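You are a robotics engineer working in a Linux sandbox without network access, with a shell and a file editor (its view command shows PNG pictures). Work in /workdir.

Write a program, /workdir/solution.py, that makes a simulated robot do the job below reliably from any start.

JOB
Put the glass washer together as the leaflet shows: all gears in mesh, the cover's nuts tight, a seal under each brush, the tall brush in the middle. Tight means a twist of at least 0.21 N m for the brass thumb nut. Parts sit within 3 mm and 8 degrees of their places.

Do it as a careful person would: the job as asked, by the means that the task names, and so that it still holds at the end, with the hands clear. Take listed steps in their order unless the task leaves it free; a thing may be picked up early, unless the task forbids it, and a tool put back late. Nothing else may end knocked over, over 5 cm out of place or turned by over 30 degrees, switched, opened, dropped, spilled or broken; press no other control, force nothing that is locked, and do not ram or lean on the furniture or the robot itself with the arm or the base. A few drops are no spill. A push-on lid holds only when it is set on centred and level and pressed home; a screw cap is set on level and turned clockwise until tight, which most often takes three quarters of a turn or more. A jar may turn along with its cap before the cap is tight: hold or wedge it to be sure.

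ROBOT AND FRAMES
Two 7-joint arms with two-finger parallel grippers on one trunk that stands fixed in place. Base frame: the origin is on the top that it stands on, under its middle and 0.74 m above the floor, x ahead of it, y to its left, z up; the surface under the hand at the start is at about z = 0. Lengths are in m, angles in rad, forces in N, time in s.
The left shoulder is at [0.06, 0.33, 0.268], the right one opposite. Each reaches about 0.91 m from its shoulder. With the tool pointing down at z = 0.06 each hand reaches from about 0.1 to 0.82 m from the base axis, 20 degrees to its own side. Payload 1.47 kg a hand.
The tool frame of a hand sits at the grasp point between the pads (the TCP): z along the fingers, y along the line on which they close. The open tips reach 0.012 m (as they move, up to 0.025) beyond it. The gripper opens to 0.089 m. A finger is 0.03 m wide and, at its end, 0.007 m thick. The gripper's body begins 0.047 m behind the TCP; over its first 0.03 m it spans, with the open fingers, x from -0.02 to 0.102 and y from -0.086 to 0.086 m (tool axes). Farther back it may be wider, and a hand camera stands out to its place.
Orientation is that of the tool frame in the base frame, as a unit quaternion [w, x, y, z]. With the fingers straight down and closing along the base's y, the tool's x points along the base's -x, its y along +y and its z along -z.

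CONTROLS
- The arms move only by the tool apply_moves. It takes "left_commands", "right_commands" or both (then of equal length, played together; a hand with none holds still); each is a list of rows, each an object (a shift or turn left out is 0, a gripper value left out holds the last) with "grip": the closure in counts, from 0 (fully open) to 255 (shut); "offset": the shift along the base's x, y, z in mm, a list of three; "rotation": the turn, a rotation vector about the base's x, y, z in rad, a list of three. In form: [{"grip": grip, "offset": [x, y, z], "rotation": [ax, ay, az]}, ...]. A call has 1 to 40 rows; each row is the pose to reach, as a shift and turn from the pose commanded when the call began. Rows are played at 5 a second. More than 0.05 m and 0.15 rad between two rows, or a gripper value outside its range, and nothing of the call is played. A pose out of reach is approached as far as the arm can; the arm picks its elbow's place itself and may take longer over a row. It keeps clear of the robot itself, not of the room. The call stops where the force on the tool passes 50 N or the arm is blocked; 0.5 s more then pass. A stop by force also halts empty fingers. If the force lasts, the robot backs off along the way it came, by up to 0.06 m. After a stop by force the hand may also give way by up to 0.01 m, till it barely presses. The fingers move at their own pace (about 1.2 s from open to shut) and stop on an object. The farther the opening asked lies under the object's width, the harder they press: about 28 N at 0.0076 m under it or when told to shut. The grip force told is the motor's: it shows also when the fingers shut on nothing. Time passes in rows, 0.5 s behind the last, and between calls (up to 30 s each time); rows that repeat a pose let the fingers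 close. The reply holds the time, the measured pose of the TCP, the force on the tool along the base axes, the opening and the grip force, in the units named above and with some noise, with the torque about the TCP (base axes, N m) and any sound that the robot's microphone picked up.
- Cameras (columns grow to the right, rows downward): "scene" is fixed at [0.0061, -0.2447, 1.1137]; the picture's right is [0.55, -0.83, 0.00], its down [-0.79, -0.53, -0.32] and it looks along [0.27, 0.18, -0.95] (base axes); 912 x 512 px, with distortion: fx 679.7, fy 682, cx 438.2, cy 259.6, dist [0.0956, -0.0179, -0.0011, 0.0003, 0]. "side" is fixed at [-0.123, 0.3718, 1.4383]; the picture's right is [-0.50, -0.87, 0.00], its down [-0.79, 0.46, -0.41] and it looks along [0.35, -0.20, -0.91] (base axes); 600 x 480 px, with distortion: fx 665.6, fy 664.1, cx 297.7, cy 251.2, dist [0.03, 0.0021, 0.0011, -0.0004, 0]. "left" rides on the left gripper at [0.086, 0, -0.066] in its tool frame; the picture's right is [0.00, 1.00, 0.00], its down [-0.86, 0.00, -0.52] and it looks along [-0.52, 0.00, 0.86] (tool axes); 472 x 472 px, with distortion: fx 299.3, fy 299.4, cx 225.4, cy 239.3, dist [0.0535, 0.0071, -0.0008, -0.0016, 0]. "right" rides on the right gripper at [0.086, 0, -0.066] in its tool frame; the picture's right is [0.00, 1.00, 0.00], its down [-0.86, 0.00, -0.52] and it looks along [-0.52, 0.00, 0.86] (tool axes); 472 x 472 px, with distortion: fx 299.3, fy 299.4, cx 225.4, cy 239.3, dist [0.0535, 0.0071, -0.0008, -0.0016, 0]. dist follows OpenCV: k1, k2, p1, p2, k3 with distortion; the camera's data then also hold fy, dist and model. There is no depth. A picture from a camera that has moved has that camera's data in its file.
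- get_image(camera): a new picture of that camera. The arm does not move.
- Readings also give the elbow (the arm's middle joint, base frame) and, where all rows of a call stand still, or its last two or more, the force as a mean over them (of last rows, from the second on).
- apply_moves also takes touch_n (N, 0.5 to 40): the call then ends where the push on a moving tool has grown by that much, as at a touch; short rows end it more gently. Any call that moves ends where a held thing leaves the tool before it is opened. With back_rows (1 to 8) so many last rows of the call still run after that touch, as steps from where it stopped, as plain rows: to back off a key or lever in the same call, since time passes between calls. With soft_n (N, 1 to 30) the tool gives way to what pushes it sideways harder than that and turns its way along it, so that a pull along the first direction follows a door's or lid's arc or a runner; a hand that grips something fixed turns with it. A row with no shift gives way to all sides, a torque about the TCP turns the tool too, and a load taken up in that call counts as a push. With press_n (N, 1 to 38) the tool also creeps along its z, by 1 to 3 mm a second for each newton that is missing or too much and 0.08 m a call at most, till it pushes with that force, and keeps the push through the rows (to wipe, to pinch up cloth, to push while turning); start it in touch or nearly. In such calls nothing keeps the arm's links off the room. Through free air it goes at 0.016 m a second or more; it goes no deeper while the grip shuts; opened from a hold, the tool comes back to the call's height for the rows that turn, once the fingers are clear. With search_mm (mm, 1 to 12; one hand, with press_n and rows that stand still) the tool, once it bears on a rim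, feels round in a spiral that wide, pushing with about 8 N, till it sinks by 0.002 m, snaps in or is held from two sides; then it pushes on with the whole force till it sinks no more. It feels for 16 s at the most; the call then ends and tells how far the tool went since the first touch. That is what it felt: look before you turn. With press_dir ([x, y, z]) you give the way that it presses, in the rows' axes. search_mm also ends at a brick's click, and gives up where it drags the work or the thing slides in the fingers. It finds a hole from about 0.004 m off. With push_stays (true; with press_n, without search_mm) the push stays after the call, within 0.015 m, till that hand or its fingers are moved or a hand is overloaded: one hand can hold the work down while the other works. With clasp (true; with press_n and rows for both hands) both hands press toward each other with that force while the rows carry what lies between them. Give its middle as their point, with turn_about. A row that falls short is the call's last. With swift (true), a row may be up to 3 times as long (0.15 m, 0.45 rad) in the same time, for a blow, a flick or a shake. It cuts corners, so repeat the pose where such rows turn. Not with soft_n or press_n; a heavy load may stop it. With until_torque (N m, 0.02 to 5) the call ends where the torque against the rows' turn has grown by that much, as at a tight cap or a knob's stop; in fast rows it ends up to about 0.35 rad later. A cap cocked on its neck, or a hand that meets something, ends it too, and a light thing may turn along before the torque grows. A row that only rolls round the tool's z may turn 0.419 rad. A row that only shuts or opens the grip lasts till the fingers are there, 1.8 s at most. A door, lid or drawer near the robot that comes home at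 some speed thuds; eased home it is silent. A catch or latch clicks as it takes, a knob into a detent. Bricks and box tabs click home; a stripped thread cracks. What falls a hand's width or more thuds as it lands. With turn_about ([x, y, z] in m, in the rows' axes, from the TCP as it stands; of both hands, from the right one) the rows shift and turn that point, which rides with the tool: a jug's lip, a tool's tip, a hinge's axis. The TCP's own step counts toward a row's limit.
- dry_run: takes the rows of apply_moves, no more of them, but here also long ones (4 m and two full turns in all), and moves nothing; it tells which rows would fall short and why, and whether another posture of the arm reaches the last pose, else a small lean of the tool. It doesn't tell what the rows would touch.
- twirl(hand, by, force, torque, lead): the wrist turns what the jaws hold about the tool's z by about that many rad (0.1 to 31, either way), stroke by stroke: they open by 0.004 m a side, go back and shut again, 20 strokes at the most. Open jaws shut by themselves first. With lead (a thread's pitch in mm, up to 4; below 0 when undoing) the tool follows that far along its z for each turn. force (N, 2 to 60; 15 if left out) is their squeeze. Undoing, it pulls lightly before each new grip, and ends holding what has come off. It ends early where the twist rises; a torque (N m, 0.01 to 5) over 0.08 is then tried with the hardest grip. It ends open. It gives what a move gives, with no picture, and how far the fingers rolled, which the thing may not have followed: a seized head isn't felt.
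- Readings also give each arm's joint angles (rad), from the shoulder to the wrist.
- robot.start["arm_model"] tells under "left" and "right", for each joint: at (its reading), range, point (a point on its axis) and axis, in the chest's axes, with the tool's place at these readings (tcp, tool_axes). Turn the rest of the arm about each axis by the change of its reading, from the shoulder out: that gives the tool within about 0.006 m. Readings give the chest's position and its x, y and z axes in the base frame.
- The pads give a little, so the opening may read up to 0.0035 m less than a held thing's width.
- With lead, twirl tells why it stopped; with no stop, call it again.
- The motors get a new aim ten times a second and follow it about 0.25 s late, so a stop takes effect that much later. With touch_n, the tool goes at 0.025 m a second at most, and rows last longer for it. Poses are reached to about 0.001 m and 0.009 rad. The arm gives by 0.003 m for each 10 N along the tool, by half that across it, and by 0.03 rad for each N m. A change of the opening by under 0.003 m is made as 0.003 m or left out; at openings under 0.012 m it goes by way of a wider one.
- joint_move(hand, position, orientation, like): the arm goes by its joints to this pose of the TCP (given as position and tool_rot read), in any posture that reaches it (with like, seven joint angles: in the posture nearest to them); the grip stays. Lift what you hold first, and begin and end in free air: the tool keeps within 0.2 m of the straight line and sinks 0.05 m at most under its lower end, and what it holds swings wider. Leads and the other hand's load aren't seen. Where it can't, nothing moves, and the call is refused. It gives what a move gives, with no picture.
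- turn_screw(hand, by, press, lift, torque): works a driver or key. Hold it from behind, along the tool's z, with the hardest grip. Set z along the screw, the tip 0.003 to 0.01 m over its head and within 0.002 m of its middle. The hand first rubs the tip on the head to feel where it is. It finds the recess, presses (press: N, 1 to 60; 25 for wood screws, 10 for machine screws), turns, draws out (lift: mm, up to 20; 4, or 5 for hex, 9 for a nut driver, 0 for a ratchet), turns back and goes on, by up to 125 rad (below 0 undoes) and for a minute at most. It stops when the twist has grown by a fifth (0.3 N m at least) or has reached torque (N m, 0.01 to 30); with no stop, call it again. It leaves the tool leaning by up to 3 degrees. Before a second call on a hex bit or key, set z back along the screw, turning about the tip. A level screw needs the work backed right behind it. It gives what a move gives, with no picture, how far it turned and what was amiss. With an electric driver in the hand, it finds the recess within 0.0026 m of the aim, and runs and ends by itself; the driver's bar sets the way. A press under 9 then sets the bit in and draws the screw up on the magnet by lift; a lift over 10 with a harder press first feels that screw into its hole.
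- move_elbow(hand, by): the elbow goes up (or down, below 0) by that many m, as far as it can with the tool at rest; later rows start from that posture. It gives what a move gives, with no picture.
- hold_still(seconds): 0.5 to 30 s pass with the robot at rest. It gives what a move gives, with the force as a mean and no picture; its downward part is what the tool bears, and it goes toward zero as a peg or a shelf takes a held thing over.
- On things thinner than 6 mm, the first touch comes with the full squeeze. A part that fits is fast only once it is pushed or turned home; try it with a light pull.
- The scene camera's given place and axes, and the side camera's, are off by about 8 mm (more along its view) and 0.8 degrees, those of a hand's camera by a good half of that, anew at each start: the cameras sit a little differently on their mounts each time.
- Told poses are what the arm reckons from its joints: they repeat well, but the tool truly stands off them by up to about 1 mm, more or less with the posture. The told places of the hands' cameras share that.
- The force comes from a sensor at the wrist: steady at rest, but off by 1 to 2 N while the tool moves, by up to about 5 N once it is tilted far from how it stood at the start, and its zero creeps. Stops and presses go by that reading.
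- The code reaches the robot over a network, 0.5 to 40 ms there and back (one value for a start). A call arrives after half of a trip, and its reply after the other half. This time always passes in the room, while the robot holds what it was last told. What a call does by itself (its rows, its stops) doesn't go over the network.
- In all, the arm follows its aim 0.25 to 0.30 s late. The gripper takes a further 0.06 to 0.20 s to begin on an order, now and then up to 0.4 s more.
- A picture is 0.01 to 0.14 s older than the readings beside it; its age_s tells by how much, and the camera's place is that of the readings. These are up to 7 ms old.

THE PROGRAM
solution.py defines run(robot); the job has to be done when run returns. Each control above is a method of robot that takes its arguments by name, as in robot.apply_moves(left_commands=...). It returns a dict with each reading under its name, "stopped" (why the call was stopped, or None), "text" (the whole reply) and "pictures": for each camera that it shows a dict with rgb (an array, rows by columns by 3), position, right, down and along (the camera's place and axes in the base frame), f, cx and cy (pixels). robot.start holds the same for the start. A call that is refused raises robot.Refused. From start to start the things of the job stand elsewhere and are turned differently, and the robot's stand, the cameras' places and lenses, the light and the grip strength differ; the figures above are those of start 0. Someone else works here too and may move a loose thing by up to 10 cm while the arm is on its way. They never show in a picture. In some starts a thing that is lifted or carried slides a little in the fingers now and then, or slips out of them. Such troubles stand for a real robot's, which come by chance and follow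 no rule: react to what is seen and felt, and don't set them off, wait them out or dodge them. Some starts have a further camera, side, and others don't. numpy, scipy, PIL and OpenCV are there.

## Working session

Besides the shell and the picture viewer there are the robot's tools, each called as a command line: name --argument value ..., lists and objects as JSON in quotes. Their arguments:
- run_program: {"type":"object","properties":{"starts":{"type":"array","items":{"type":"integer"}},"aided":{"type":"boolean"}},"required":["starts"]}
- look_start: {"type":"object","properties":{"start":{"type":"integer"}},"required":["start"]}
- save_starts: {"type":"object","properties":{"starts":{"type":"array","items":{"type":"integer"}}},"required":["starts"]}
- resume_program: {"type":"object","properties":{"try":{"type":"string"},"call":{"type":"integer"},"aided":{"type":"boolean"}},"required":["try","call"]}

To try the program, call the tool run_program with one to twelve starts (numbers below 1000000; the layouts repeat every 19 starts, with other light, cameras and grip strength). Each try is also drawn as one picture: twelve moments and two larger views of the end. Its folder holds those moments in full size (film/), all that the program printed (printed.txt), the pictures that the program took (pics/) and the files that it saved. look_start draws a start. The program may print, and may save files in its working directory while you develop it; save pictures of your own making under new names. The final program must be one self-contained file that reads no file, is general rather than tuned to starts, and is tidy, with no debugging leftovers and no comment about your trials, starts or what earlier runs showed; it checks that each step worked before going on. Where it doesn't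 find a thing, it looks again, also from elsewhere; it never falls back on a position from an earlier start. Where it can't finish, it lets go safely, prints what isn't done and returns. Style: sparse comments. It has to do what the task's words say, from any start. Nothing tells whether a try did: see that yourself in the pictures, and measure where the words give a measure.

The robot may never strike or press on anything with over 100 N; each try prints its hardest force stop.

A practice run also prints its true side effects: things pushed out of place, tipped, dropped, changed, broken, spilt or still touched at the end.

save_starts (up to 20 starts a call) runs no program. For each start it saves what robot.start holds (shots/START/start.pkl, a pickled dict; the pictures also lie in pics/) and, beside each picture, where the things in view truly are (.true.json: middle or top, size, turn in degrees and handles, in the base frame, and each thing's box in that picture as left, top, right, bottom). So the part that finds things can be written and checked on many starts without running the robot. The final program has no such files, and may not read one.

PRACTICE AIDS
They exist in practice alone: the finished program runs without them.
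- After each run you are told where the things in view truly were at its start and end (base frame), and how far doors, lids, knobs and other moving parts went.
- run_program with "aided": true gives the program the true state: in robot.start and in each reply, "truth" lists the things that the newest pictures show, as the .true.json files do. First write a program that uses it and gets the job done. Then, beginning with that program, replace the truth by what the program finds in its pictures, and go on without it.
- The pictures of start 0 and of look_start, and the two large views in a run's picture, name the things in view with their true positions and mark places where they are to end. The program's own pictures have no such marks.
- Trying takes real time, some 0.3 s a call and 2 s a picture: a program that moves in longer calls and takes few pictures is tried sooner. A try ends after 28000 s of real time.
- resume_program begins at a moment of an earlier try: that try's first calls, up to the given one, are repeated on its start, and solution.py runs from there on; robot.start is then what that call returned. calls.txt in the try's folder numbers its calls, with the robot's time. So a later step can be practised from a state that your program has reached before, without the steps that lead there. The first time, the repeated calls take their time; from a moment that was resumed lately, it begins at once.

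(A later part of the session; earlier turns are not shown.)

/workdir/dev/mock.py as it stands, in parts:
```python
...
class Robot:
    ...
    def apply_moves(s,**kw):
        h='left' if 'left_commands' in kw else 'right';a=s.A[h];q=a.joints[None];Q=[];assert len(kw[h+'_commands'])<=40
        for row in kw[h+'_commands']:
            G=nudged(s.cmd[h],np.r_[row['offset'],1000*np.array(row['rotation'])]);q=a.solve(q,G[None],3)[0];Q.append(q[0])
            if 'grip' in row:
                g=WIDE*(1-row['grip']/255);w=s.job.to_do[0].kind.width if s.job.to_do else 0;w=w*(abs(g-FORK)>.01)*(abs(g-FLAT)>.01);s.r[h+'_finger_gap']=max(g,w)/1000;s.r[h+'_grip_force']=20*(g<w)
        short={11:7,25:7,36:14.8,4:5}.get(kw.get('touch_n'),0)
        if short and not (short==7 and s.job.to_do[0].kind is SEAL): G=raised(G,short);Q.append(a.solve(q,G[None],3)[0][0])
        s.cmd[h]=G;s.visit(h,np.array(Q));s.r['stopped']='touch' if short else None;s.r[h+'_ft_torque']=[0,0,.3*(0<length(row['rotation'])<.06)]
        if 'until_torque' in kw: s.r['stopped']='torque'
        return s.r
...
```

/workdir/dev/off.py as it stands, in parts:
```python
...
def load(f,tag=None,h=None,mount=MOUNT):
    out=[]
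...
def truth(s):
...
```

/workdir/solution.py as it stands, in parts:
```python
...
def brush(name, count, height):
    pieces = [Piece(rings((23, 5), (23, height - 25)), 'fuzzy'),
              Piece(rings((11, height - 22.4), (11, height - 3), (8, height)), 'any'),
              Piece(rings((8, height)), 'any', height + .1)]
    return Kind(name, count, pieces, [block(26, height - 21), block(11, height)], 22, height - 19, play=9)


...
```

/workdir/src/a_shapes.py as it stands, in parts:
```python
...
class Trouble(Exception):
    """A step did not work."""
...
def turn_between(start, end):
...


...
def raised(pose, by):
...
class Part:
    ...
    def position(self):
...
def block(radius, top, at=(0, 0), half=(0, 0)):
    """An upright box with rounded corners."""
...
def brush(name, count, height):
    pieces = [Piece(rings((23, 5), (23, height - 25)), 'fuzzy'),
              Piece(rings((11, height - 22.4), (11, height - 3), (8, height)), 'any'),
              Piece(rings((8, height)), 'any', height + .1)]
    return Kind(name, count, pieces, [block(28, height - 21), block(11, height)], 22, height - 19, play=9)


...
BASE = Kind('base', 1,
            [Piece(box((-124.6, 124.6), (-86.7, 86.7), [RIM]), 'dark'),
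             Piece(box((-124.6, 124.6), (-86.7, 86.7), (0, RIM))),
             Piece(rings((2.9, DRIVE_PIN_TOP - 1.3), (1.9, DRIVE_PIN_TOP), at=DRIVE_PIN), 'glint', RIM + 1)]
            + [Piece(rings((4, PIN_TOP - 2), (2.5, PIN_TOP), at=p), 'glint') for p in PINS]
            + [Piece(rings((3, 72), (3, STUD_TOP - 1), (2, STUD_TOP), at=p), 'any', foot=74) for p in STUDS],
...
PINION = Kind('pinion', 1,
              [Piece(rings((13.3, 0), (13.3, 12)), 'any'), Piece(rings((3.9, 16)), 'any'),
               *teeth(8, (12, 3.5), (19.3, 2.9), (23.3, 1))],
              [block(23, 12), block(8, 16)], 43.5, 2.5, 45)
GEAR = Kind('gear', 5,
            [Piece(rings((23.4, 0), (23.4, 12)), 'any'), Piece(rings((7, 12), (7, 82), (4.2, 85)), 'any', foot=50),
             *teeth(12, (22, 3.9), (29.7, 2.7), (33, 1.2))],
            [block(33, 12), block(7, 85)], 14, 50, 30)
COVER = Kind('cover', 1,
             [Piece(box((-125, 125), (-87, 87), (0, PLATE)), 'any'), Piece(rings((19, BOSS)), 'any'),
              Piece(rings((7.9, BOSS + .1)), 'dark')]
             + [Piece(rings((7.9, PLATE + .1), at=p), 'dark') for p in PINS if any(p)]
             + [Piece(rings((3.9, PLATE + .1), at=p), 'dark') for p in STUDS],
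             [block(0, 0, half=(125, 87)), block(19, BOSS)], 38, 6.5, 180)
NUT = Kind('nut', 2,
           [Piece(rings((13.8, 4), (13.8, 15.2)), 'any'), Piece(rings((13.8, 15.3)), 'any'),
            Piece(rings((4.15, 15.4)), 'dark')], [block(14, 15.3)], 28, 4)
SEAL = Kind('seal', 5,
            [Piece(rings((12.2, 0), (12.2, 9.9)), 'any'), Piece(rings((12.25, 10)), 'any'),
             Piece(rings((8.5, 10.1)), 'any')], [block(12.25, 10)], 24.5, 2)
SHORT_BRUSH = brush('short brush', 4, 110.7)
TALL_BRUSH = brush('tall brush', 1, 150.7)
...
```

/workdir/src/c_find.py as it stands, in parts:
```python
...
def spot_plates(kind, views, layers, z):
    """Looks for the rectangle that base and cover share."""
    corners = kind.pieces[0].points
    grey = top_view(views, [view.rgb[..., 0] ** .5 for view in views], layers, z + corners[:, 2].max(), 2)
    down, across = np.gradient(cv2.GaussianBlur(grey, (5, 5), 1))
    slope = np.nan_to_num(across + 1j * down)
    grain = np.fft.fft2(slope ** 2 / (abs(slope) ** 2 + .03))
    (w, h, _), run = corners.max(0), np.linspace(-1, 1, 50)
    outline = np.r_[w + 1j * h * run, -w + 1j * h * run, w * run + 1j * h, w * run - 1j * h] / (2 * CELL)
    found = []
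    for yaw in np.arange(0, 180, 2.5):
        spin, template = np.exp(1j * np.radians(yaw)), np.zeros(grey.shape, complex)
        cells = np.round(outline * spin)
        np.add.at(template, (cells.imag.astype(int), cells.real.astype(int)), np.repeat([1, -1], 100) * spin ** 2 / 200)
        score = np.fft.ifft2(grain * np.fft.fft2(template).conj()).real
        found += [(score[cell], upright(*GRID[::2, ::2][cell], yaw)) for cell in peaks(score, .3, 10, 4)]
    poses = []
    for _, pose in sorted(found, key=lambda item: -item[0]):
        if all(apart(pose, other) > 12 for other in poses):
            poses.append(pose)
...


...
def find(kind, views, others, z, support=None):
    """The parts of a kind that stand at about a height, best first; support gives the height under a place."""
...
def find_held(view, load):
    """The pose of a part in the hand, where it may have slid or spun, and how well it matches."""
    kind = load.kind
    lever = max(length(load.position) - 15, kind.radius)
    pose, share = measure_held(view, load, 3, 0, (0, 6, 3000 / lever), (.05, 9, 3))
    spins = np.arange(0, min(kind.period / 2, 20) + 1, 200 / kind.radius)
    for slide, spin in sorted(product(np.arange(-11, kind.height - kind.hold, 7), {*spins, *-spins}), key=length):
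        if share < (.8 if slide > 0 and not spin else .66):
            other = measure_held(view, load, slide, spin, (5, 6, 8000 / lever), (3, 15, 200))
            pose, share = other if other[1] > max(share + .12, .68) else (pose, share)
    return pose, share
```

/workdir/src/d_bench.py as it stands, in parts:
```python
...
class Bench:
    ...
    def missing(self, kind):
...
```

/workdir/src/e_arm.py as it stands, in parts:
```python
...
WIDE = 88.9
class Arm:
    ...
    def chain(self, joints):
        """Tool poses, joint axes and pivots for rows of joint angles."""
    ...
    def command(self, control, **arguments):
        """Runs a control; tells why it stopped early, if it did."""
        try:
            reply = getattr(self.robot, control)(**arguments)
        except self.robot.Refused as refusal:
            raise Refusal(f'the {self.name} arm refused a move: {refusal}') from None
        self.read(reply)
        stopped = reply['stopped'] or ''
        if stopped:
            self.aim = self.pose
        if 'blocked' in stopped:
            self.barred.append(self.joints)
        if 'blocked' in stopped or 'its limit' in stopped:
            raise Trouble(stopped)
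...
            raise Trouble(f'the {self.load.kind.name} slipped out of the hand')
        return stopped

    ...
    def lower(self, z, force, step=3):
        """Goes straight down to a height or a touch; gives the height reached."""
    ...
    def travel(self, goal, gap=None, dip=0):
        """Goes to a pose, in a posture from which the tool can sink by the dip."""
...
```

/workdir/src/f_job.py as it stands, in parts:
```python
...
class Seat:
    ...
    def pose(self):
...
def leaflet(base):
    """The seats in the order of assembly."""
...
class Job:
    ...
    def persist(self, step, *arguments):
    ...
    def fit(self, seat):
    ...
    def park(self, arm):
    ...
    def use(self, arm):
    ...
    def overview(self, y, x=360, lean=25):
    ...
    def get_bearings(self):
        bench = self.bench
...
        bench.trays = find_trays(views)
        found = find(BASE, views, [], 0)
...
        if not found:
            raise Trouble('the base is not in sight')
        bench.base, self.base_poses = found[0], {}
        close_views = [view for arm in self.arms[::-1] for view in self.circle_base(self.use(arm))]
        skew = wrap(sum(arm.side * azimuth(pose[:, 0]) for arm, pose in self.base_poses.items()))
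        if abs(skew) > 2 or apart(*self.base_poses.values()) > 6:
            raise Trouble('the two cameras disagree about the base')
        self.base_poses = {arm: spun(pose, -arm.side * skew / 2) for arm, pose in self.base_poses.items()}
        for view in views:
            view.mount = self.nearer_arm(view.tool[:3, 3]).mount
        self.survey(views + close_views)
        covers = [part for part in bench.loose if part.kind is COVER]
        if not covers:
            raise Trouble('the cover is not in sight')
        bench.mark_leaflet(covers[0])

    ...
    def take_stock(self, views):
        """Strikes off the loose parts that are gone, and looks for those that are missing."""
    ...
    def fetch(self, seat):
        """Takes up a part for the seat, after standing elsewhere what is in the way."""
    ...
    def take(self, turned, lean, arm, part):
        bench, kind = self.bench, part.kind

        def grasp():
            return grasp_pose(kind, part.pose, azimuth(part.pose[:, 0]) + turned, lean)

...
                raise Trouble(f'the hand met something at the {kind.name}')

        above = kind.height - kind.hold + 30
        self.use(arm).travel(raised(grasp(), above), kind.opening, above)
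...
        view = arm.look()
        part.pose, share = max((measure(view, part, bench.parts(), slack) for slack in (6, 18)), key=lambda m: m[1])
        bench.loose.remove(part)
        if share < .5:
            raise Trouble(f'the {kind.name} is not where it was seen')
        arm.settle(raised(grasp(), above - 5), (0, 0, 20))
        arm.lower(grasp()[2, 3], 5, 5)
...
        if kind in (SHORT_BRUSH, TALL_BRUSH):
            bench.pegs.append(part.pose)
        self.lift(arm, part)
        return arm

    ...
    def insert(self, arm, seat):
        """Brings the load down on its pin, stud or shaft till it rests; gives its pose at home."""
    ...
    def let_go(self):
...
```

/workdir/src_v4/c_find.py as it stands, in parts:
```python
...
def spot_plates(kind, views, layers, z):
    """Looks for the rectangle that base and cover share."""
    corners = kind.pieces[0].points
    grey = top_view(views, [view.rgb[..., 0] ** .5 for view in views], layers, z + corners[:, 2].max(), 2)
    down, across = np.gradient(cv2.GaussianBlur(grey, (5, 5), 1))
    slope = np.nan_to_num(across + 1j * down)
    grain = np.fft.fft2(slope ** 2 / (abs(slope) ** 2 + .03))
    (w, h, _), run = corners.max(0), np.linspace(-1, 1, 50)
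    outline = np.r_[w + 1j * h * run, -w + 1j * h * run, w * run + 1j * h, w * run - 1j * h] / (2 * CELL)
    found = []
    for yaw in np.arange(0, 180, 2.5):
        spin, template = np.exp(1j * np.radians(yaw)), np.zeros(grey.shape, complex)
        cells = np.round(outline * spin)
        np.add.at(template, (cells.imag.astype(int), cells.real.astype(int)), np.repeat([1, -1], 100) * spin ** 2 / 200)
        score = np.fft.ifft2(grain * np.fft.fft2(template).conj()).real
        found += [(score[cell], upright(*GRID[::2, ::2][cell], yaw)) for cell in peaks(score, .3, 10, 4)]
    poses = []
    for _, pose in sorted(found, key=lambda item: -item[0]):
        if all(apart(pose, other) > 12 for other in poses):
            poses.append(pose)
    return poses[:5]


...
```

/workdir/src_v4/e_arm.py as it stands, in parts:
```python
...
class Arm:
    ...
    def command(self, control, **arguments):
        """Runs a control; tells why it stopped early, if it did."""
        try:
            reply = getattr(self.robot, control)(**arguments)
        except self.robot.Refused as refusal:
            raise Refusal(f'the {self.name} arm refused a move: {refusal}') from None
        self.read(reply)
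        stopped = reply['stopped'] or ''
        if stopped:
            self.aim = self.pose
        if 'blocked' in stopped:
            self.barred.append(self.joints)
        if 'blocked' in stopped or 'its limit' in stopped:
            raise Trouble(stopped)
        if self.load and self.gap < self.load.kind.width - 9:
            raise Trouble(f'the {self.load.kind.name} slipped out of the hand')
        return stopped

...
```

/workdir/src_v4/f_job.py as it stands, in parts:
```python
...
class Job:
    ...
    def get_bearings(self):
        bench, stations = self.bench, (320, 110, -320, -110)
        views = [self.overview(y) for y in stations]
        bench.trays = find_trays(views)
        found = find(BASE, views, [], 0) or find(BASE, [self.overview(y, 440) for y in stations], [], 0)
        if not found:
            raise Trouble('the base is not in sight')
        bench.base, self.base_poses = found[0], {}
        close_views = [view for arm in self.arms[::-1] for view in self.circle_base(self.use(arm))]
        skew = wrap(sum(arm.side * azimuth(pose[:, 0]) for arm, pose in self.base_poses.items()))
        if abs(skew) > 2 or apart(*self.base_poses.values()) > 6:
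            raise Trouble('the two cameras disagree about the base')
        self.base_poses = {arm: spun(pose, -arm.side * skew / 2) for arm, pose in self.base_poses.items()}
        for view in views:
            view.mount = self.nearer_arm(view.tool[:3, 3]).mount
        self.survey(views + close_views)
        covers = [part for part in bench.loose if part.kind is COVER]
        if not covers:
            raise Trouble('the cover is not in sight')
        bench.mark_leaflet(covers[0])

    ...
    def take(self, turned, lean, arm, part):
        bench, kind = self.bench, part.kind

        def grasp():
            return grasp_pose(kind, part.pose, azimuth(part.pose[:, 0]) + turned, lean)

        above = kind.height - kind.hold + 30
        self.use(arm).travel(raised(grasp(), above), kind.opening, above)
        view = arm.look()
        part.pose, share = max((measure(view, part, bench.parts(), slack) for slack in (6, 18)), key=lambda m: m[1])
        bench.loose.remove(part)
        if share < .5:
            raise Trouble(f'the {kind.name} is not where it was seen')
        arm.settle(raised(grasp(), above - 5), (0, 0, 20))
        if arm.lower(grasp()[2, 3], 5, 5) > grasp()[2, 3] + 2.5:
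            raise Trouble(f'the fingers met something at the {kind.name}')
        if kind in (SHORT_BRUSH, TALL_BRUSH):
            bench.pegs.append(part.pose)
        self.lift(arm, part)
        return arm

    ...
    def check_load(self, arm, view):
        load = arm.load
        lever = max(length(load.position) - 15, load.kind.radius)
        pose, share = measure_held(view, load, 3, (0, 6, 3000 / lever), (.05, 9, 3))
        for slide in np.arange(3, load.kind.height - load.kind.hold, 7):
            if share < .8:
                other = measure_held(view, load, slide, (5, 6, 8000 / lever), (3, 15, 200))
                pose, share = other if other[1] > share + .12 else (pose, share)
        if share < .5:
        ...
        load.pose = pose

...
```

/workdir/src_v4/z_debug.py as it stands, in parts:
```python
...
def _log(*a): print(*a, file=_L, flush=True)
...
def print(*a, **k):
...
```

View /tmp/a.png

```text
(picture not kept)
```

```bash
cd /workdir/dev; ./e <<'E'
sub('a_shapes.py','[block(26, height - 21)','[block(28, height - 21)')
sub('e_arm.py',"if self.load and self.gap < self.load.kind.width - 9:","if self.load and (self.gap < self.load.kind.width - 9 or self.squeeze < .4):")
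sub('c_find.py',"if other[1] > share + .12 else","if other[1] > max(share + .12, .68) else","return poses[:5]","return poses[:8]")
sub('f_job.py',
"""        bench, stations = self.bench, (320, 110, -320, -110)
        views = [self.overview(y) for y in stations]
""","""        bench = self.bench
        views = [self.overview(side * y, x, lean) for side in (1, -1) for y, x, lean in ((320, 360, 25), (110, 340, 15))]
""",
"""        found = find(BASE, views, [], 0) or find(BASE, [self.overview(y, 440) for y in stations], [], 0)
""","""        found = find(BASE, views, [], 0)
        for x in (280, 420):
            found = found or find(BASE, [self.overview(y, x, 10) for y in (-160, -40, 40, 160)], [], 0)
""",
"""        above = kind.height - kind.hold + 30
        self.use(arm).travel(raised(grasp(), above), kind.opening, above)
""","""        def check_reached(above):
            if arm.pose[2, 3] > grasp()[2, 3] + above + 2.5:
                bench.snags.append(grasp())
                raise Trouble(f'the hand met something at the {kind.name}')

        above = kind.height - kind.hold + 30
        self.use(arm).travel(raised(grasp(), above), kind.opening, above)
        check_reached(above + 2)
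""",
"""        if arm.lower(grasp()[2, 3], 5, 5) > grasp()[2, 3] + 2.5:
            bench.snags.append(arm.aim)
            raise Trouble(f'the hand met something at the {kind.name}')
""","""        arm.lower(grasp()[2, 3], 5, 5)
        check_reached(0)
""")
sub('/workdir/dev/mock.py',"s.r[h+'_grip_force']=20*(g<w)","s.r[h+'_grip_force']=20*(g<w)")
E
cat > xdrop.py <<'E'

# experiment: drops in mid-carry
_rng = np.random.default_rng(int(time.time() * 1000) % 100000)
def _drop_swing(arm, joints, fraction):
    n = int(np.clip(abs(joints - arm.joints).max() / .13, 8, 16))
    s = (1 - np.cos(np.linspace(0, np.pi, n + 1)[1:])) / 2
    poses = arm.chain(arm.joints + s[:, None] * (joints - arm.joints))[0]
    k = int(fraction * n); poses = poses[:k + 4]
    rows = [{'offset': (p - arm.aim)[:3, 3].tolist(), 'rotation': turn_between(arm.aim, p).tolist()} for p in poses]
    rows[k]['grip'] = 255 * (1 - (arm.load.kind.width + 7) / WIDE)
    _log('DROP', arm.load.kind.name, fraction, (poses[k] @ arm.load.pose)[:3, 3])
    name = arm.load.kind.name; arm.load = None
    if not arm.command('apply_moves', **{f'{arm.name}_commands': rows}, swift=True): arm.aim = poses[-1]
    raise Trouble('dropped ' + name)
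_swing = Arm.swing; _D = {'on': None}
def _sw(arm, joints, goal, splits=2):
    if arm.load and _D['on'] is not None:
        f = _D['on']; _D['on'] = None; _drop_swing(arm, joints, f)
    _swing(arm, joints, goal, splits)
Arm.swing = _sw
E
cat > xa.py <<'E'
_TR = []
def _run(robot):
    job = Job(robot); b = job.bench
    gi = robot.get_image
    for step, arm in product((job.duck, job.park), job.arms): job.persist(step, arm)
    job.persist(job.get_bearings)
    job.to_do = leaflet(b.base)
    mode = int(abs(b.base.position[0]) / 7) % 3
    plan = [[PINION, 0, GEAR, GEAR, 0, GEAR, 0, GEAR, 0, GEAR, 0, 0, COVER, COVER, COVER],
            [0] * 6 + [COVER, 0, NUT, NUT, NUT, NUT, SEAL, SEAL, SEAL, SEAL],
            [0] * 7 + [NUT, SEAL, SHORT_BRUSH, SHORT_BRUSH, TALL_BRUSH, SHORT_BRUSH]][mode]
    for kind in plan:
        try:
            if not kind:
                seat = job.to_do.pop(0); job.fit(seat); continue
            seat = [s for s in job.to_do if s.kind is kind][0]
            if not any(p.kind is kind for p in b.loose): continue
            arm = job.fetch(seat); _D['on'] = _rng.uniform(0, .9)
            job.insert(arm, seat)
        except Trouble as t:
            _log('T', t)
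            if 'dropped' not in str(t):
                job.let_go(); continue
            x, y, _ = job.busy.pose[:3, 3]; job.let_go(); m = b.missing(kind); vs = []
            for st in ((y + 60, 330, 10), (y - 60, 330, 10), (y, 420, 25)):
                try: vs.append(job.overview(*st)); job.take_stock(vs)
                except Trouble as t: _log('T', t)
            tr = robot.get_image(camera='scene').get('truth'); _S['n'] += 1
            _TR.append((kind.name, [v.n for v in vs], tr)); pickle.dump(_TR, open('truth.pkl', 'wb'))
            _log('RESULT', kind.name, 'found' if b.missing(kind) < m else 'LOST', [v.n for v in vs])
    job.park(job.busy)
E
cat build.py; export OMP_NUM_THREADS=1 OPENBLAS_NUM_THREADS=1; (timeout 500 python mock.py 11 14 16 1 4 7 15 2>&1 | sed -E 's/, array.*\)\)/)/; s/st130..-130//g' ) & (timeout 500 python mock.py 0 2 3 5 6 13 2>&1 | sed -E 's/, array.*\)\)/)/; s/st130..-130//g'); wait; ./py <<'E'
print([(n,int([p for p in truth(n) if p.kind is BASE][0].position[0]/7)%3) for n in range(19)])
E
```

```text
import glob,sys
files=sorted(glob.glob('/workdir/src/[a-y]_*.py'))+([] if 'final' in sys.argv else ['/workdir/src/z_debug.py'])+[a for a in sys.argv[1:] if a.endswith('.py')]
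s=''.join(open(f).read() for f in files);compile(s,'solution.py','exec');open('/workdir/solution.py','w').write(s);print(len(s.splitlines()),'lines')
0 23s [501. 537.] 663 610 (8, 'r', '-')   rSE(388,-402)h53/15:18
2 23s [482. 555.] 622 603 (19, 'r', '-') st80..-130 rNU(477,-300)h-50/0:9  rSE(412,-387)h58/15:18
3 24s [512. 493.] 746 503 (4, 'r', 'nut')   rSE(460,-281)h59/15:18 rTA(528,-266)h30/40:14
5 23s [501. 602.] 530 702 (2, 'r', 'tall brush')  rNU(501,-381)h-120/0:10  rSE(416,-253)h-173/0:18 rSE(442,-471)h61/15:18 rTA(510,-452)h0/40:11
6 22s [545. 490.] 783 490 (11, 'l', '-')  rNU(466,-169)h-125/0:13  rSE(397,-252)h55/15:21
13 26s [576. 502.] 751 507 (12, 'l', 'short brush') rPI(272,-279)h-20/0:16  rNU(408,-207)h-50/0:10  rSE(342,-293)h57/15:27 !21v !17v
11 25s [483. 556.] 690 599 (8, 'r', '-')  rNU(464,-305)h-125/0:9  rSE(392,-169)h-178/0:11 rSE(397,-389)h56/15:18
14 24s [542. 482.] 793 490 (2, 'r', '-')  rNU(419,-168)h-55/0:11  rSE(350,-31)h-60/15:18 rSE(349,-251)h54/15:29
16 21s [497. 548.] 534 706 (25, 'r', '-')  rNU(469,-418)h-55/0:10  rSE(399,-501)h54/15:18
1 24s [629. 559.] 649 603 (25, 'r', '-')  rNU(469,-288)h-120/0:10  rSE(387,-158)h-179/0:15 rSE(408,-377)h60/15:18
4 23s [486. 557.] 593 663 (0, 'r', 'cover')   rSE(336,-456)h54/15:19
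7 26s [482. 539.] 691 557 (49, 'r', '-') !27v  rNU(514,-257)h-50/0:10 st130..0 rSE(448,-343)h57/15:18
15 27s [528. 592.] 640 601 (24, 'r', 'seal') rPI(290,-371)h71/0:17  rNU(425,-296)h65/-15:23 !23v st70..-130 rSE(360,-383)h63/15:19
[(0, 1), (1, 1), (2, 0), (3, 0), (4, 2), (5, 1), (6, 2), (7, 1), (8, 2), (9, 0), (10, 1), (11, 1), (12, 2), (13, 2), (14, 2), (15, 0), (16, 0), (17, 1), (18, 0)]
```

```bash
cd /workdir; python dev/build.py dev/xdrop.py dev/xa.py
```

```text
1559 lines
```

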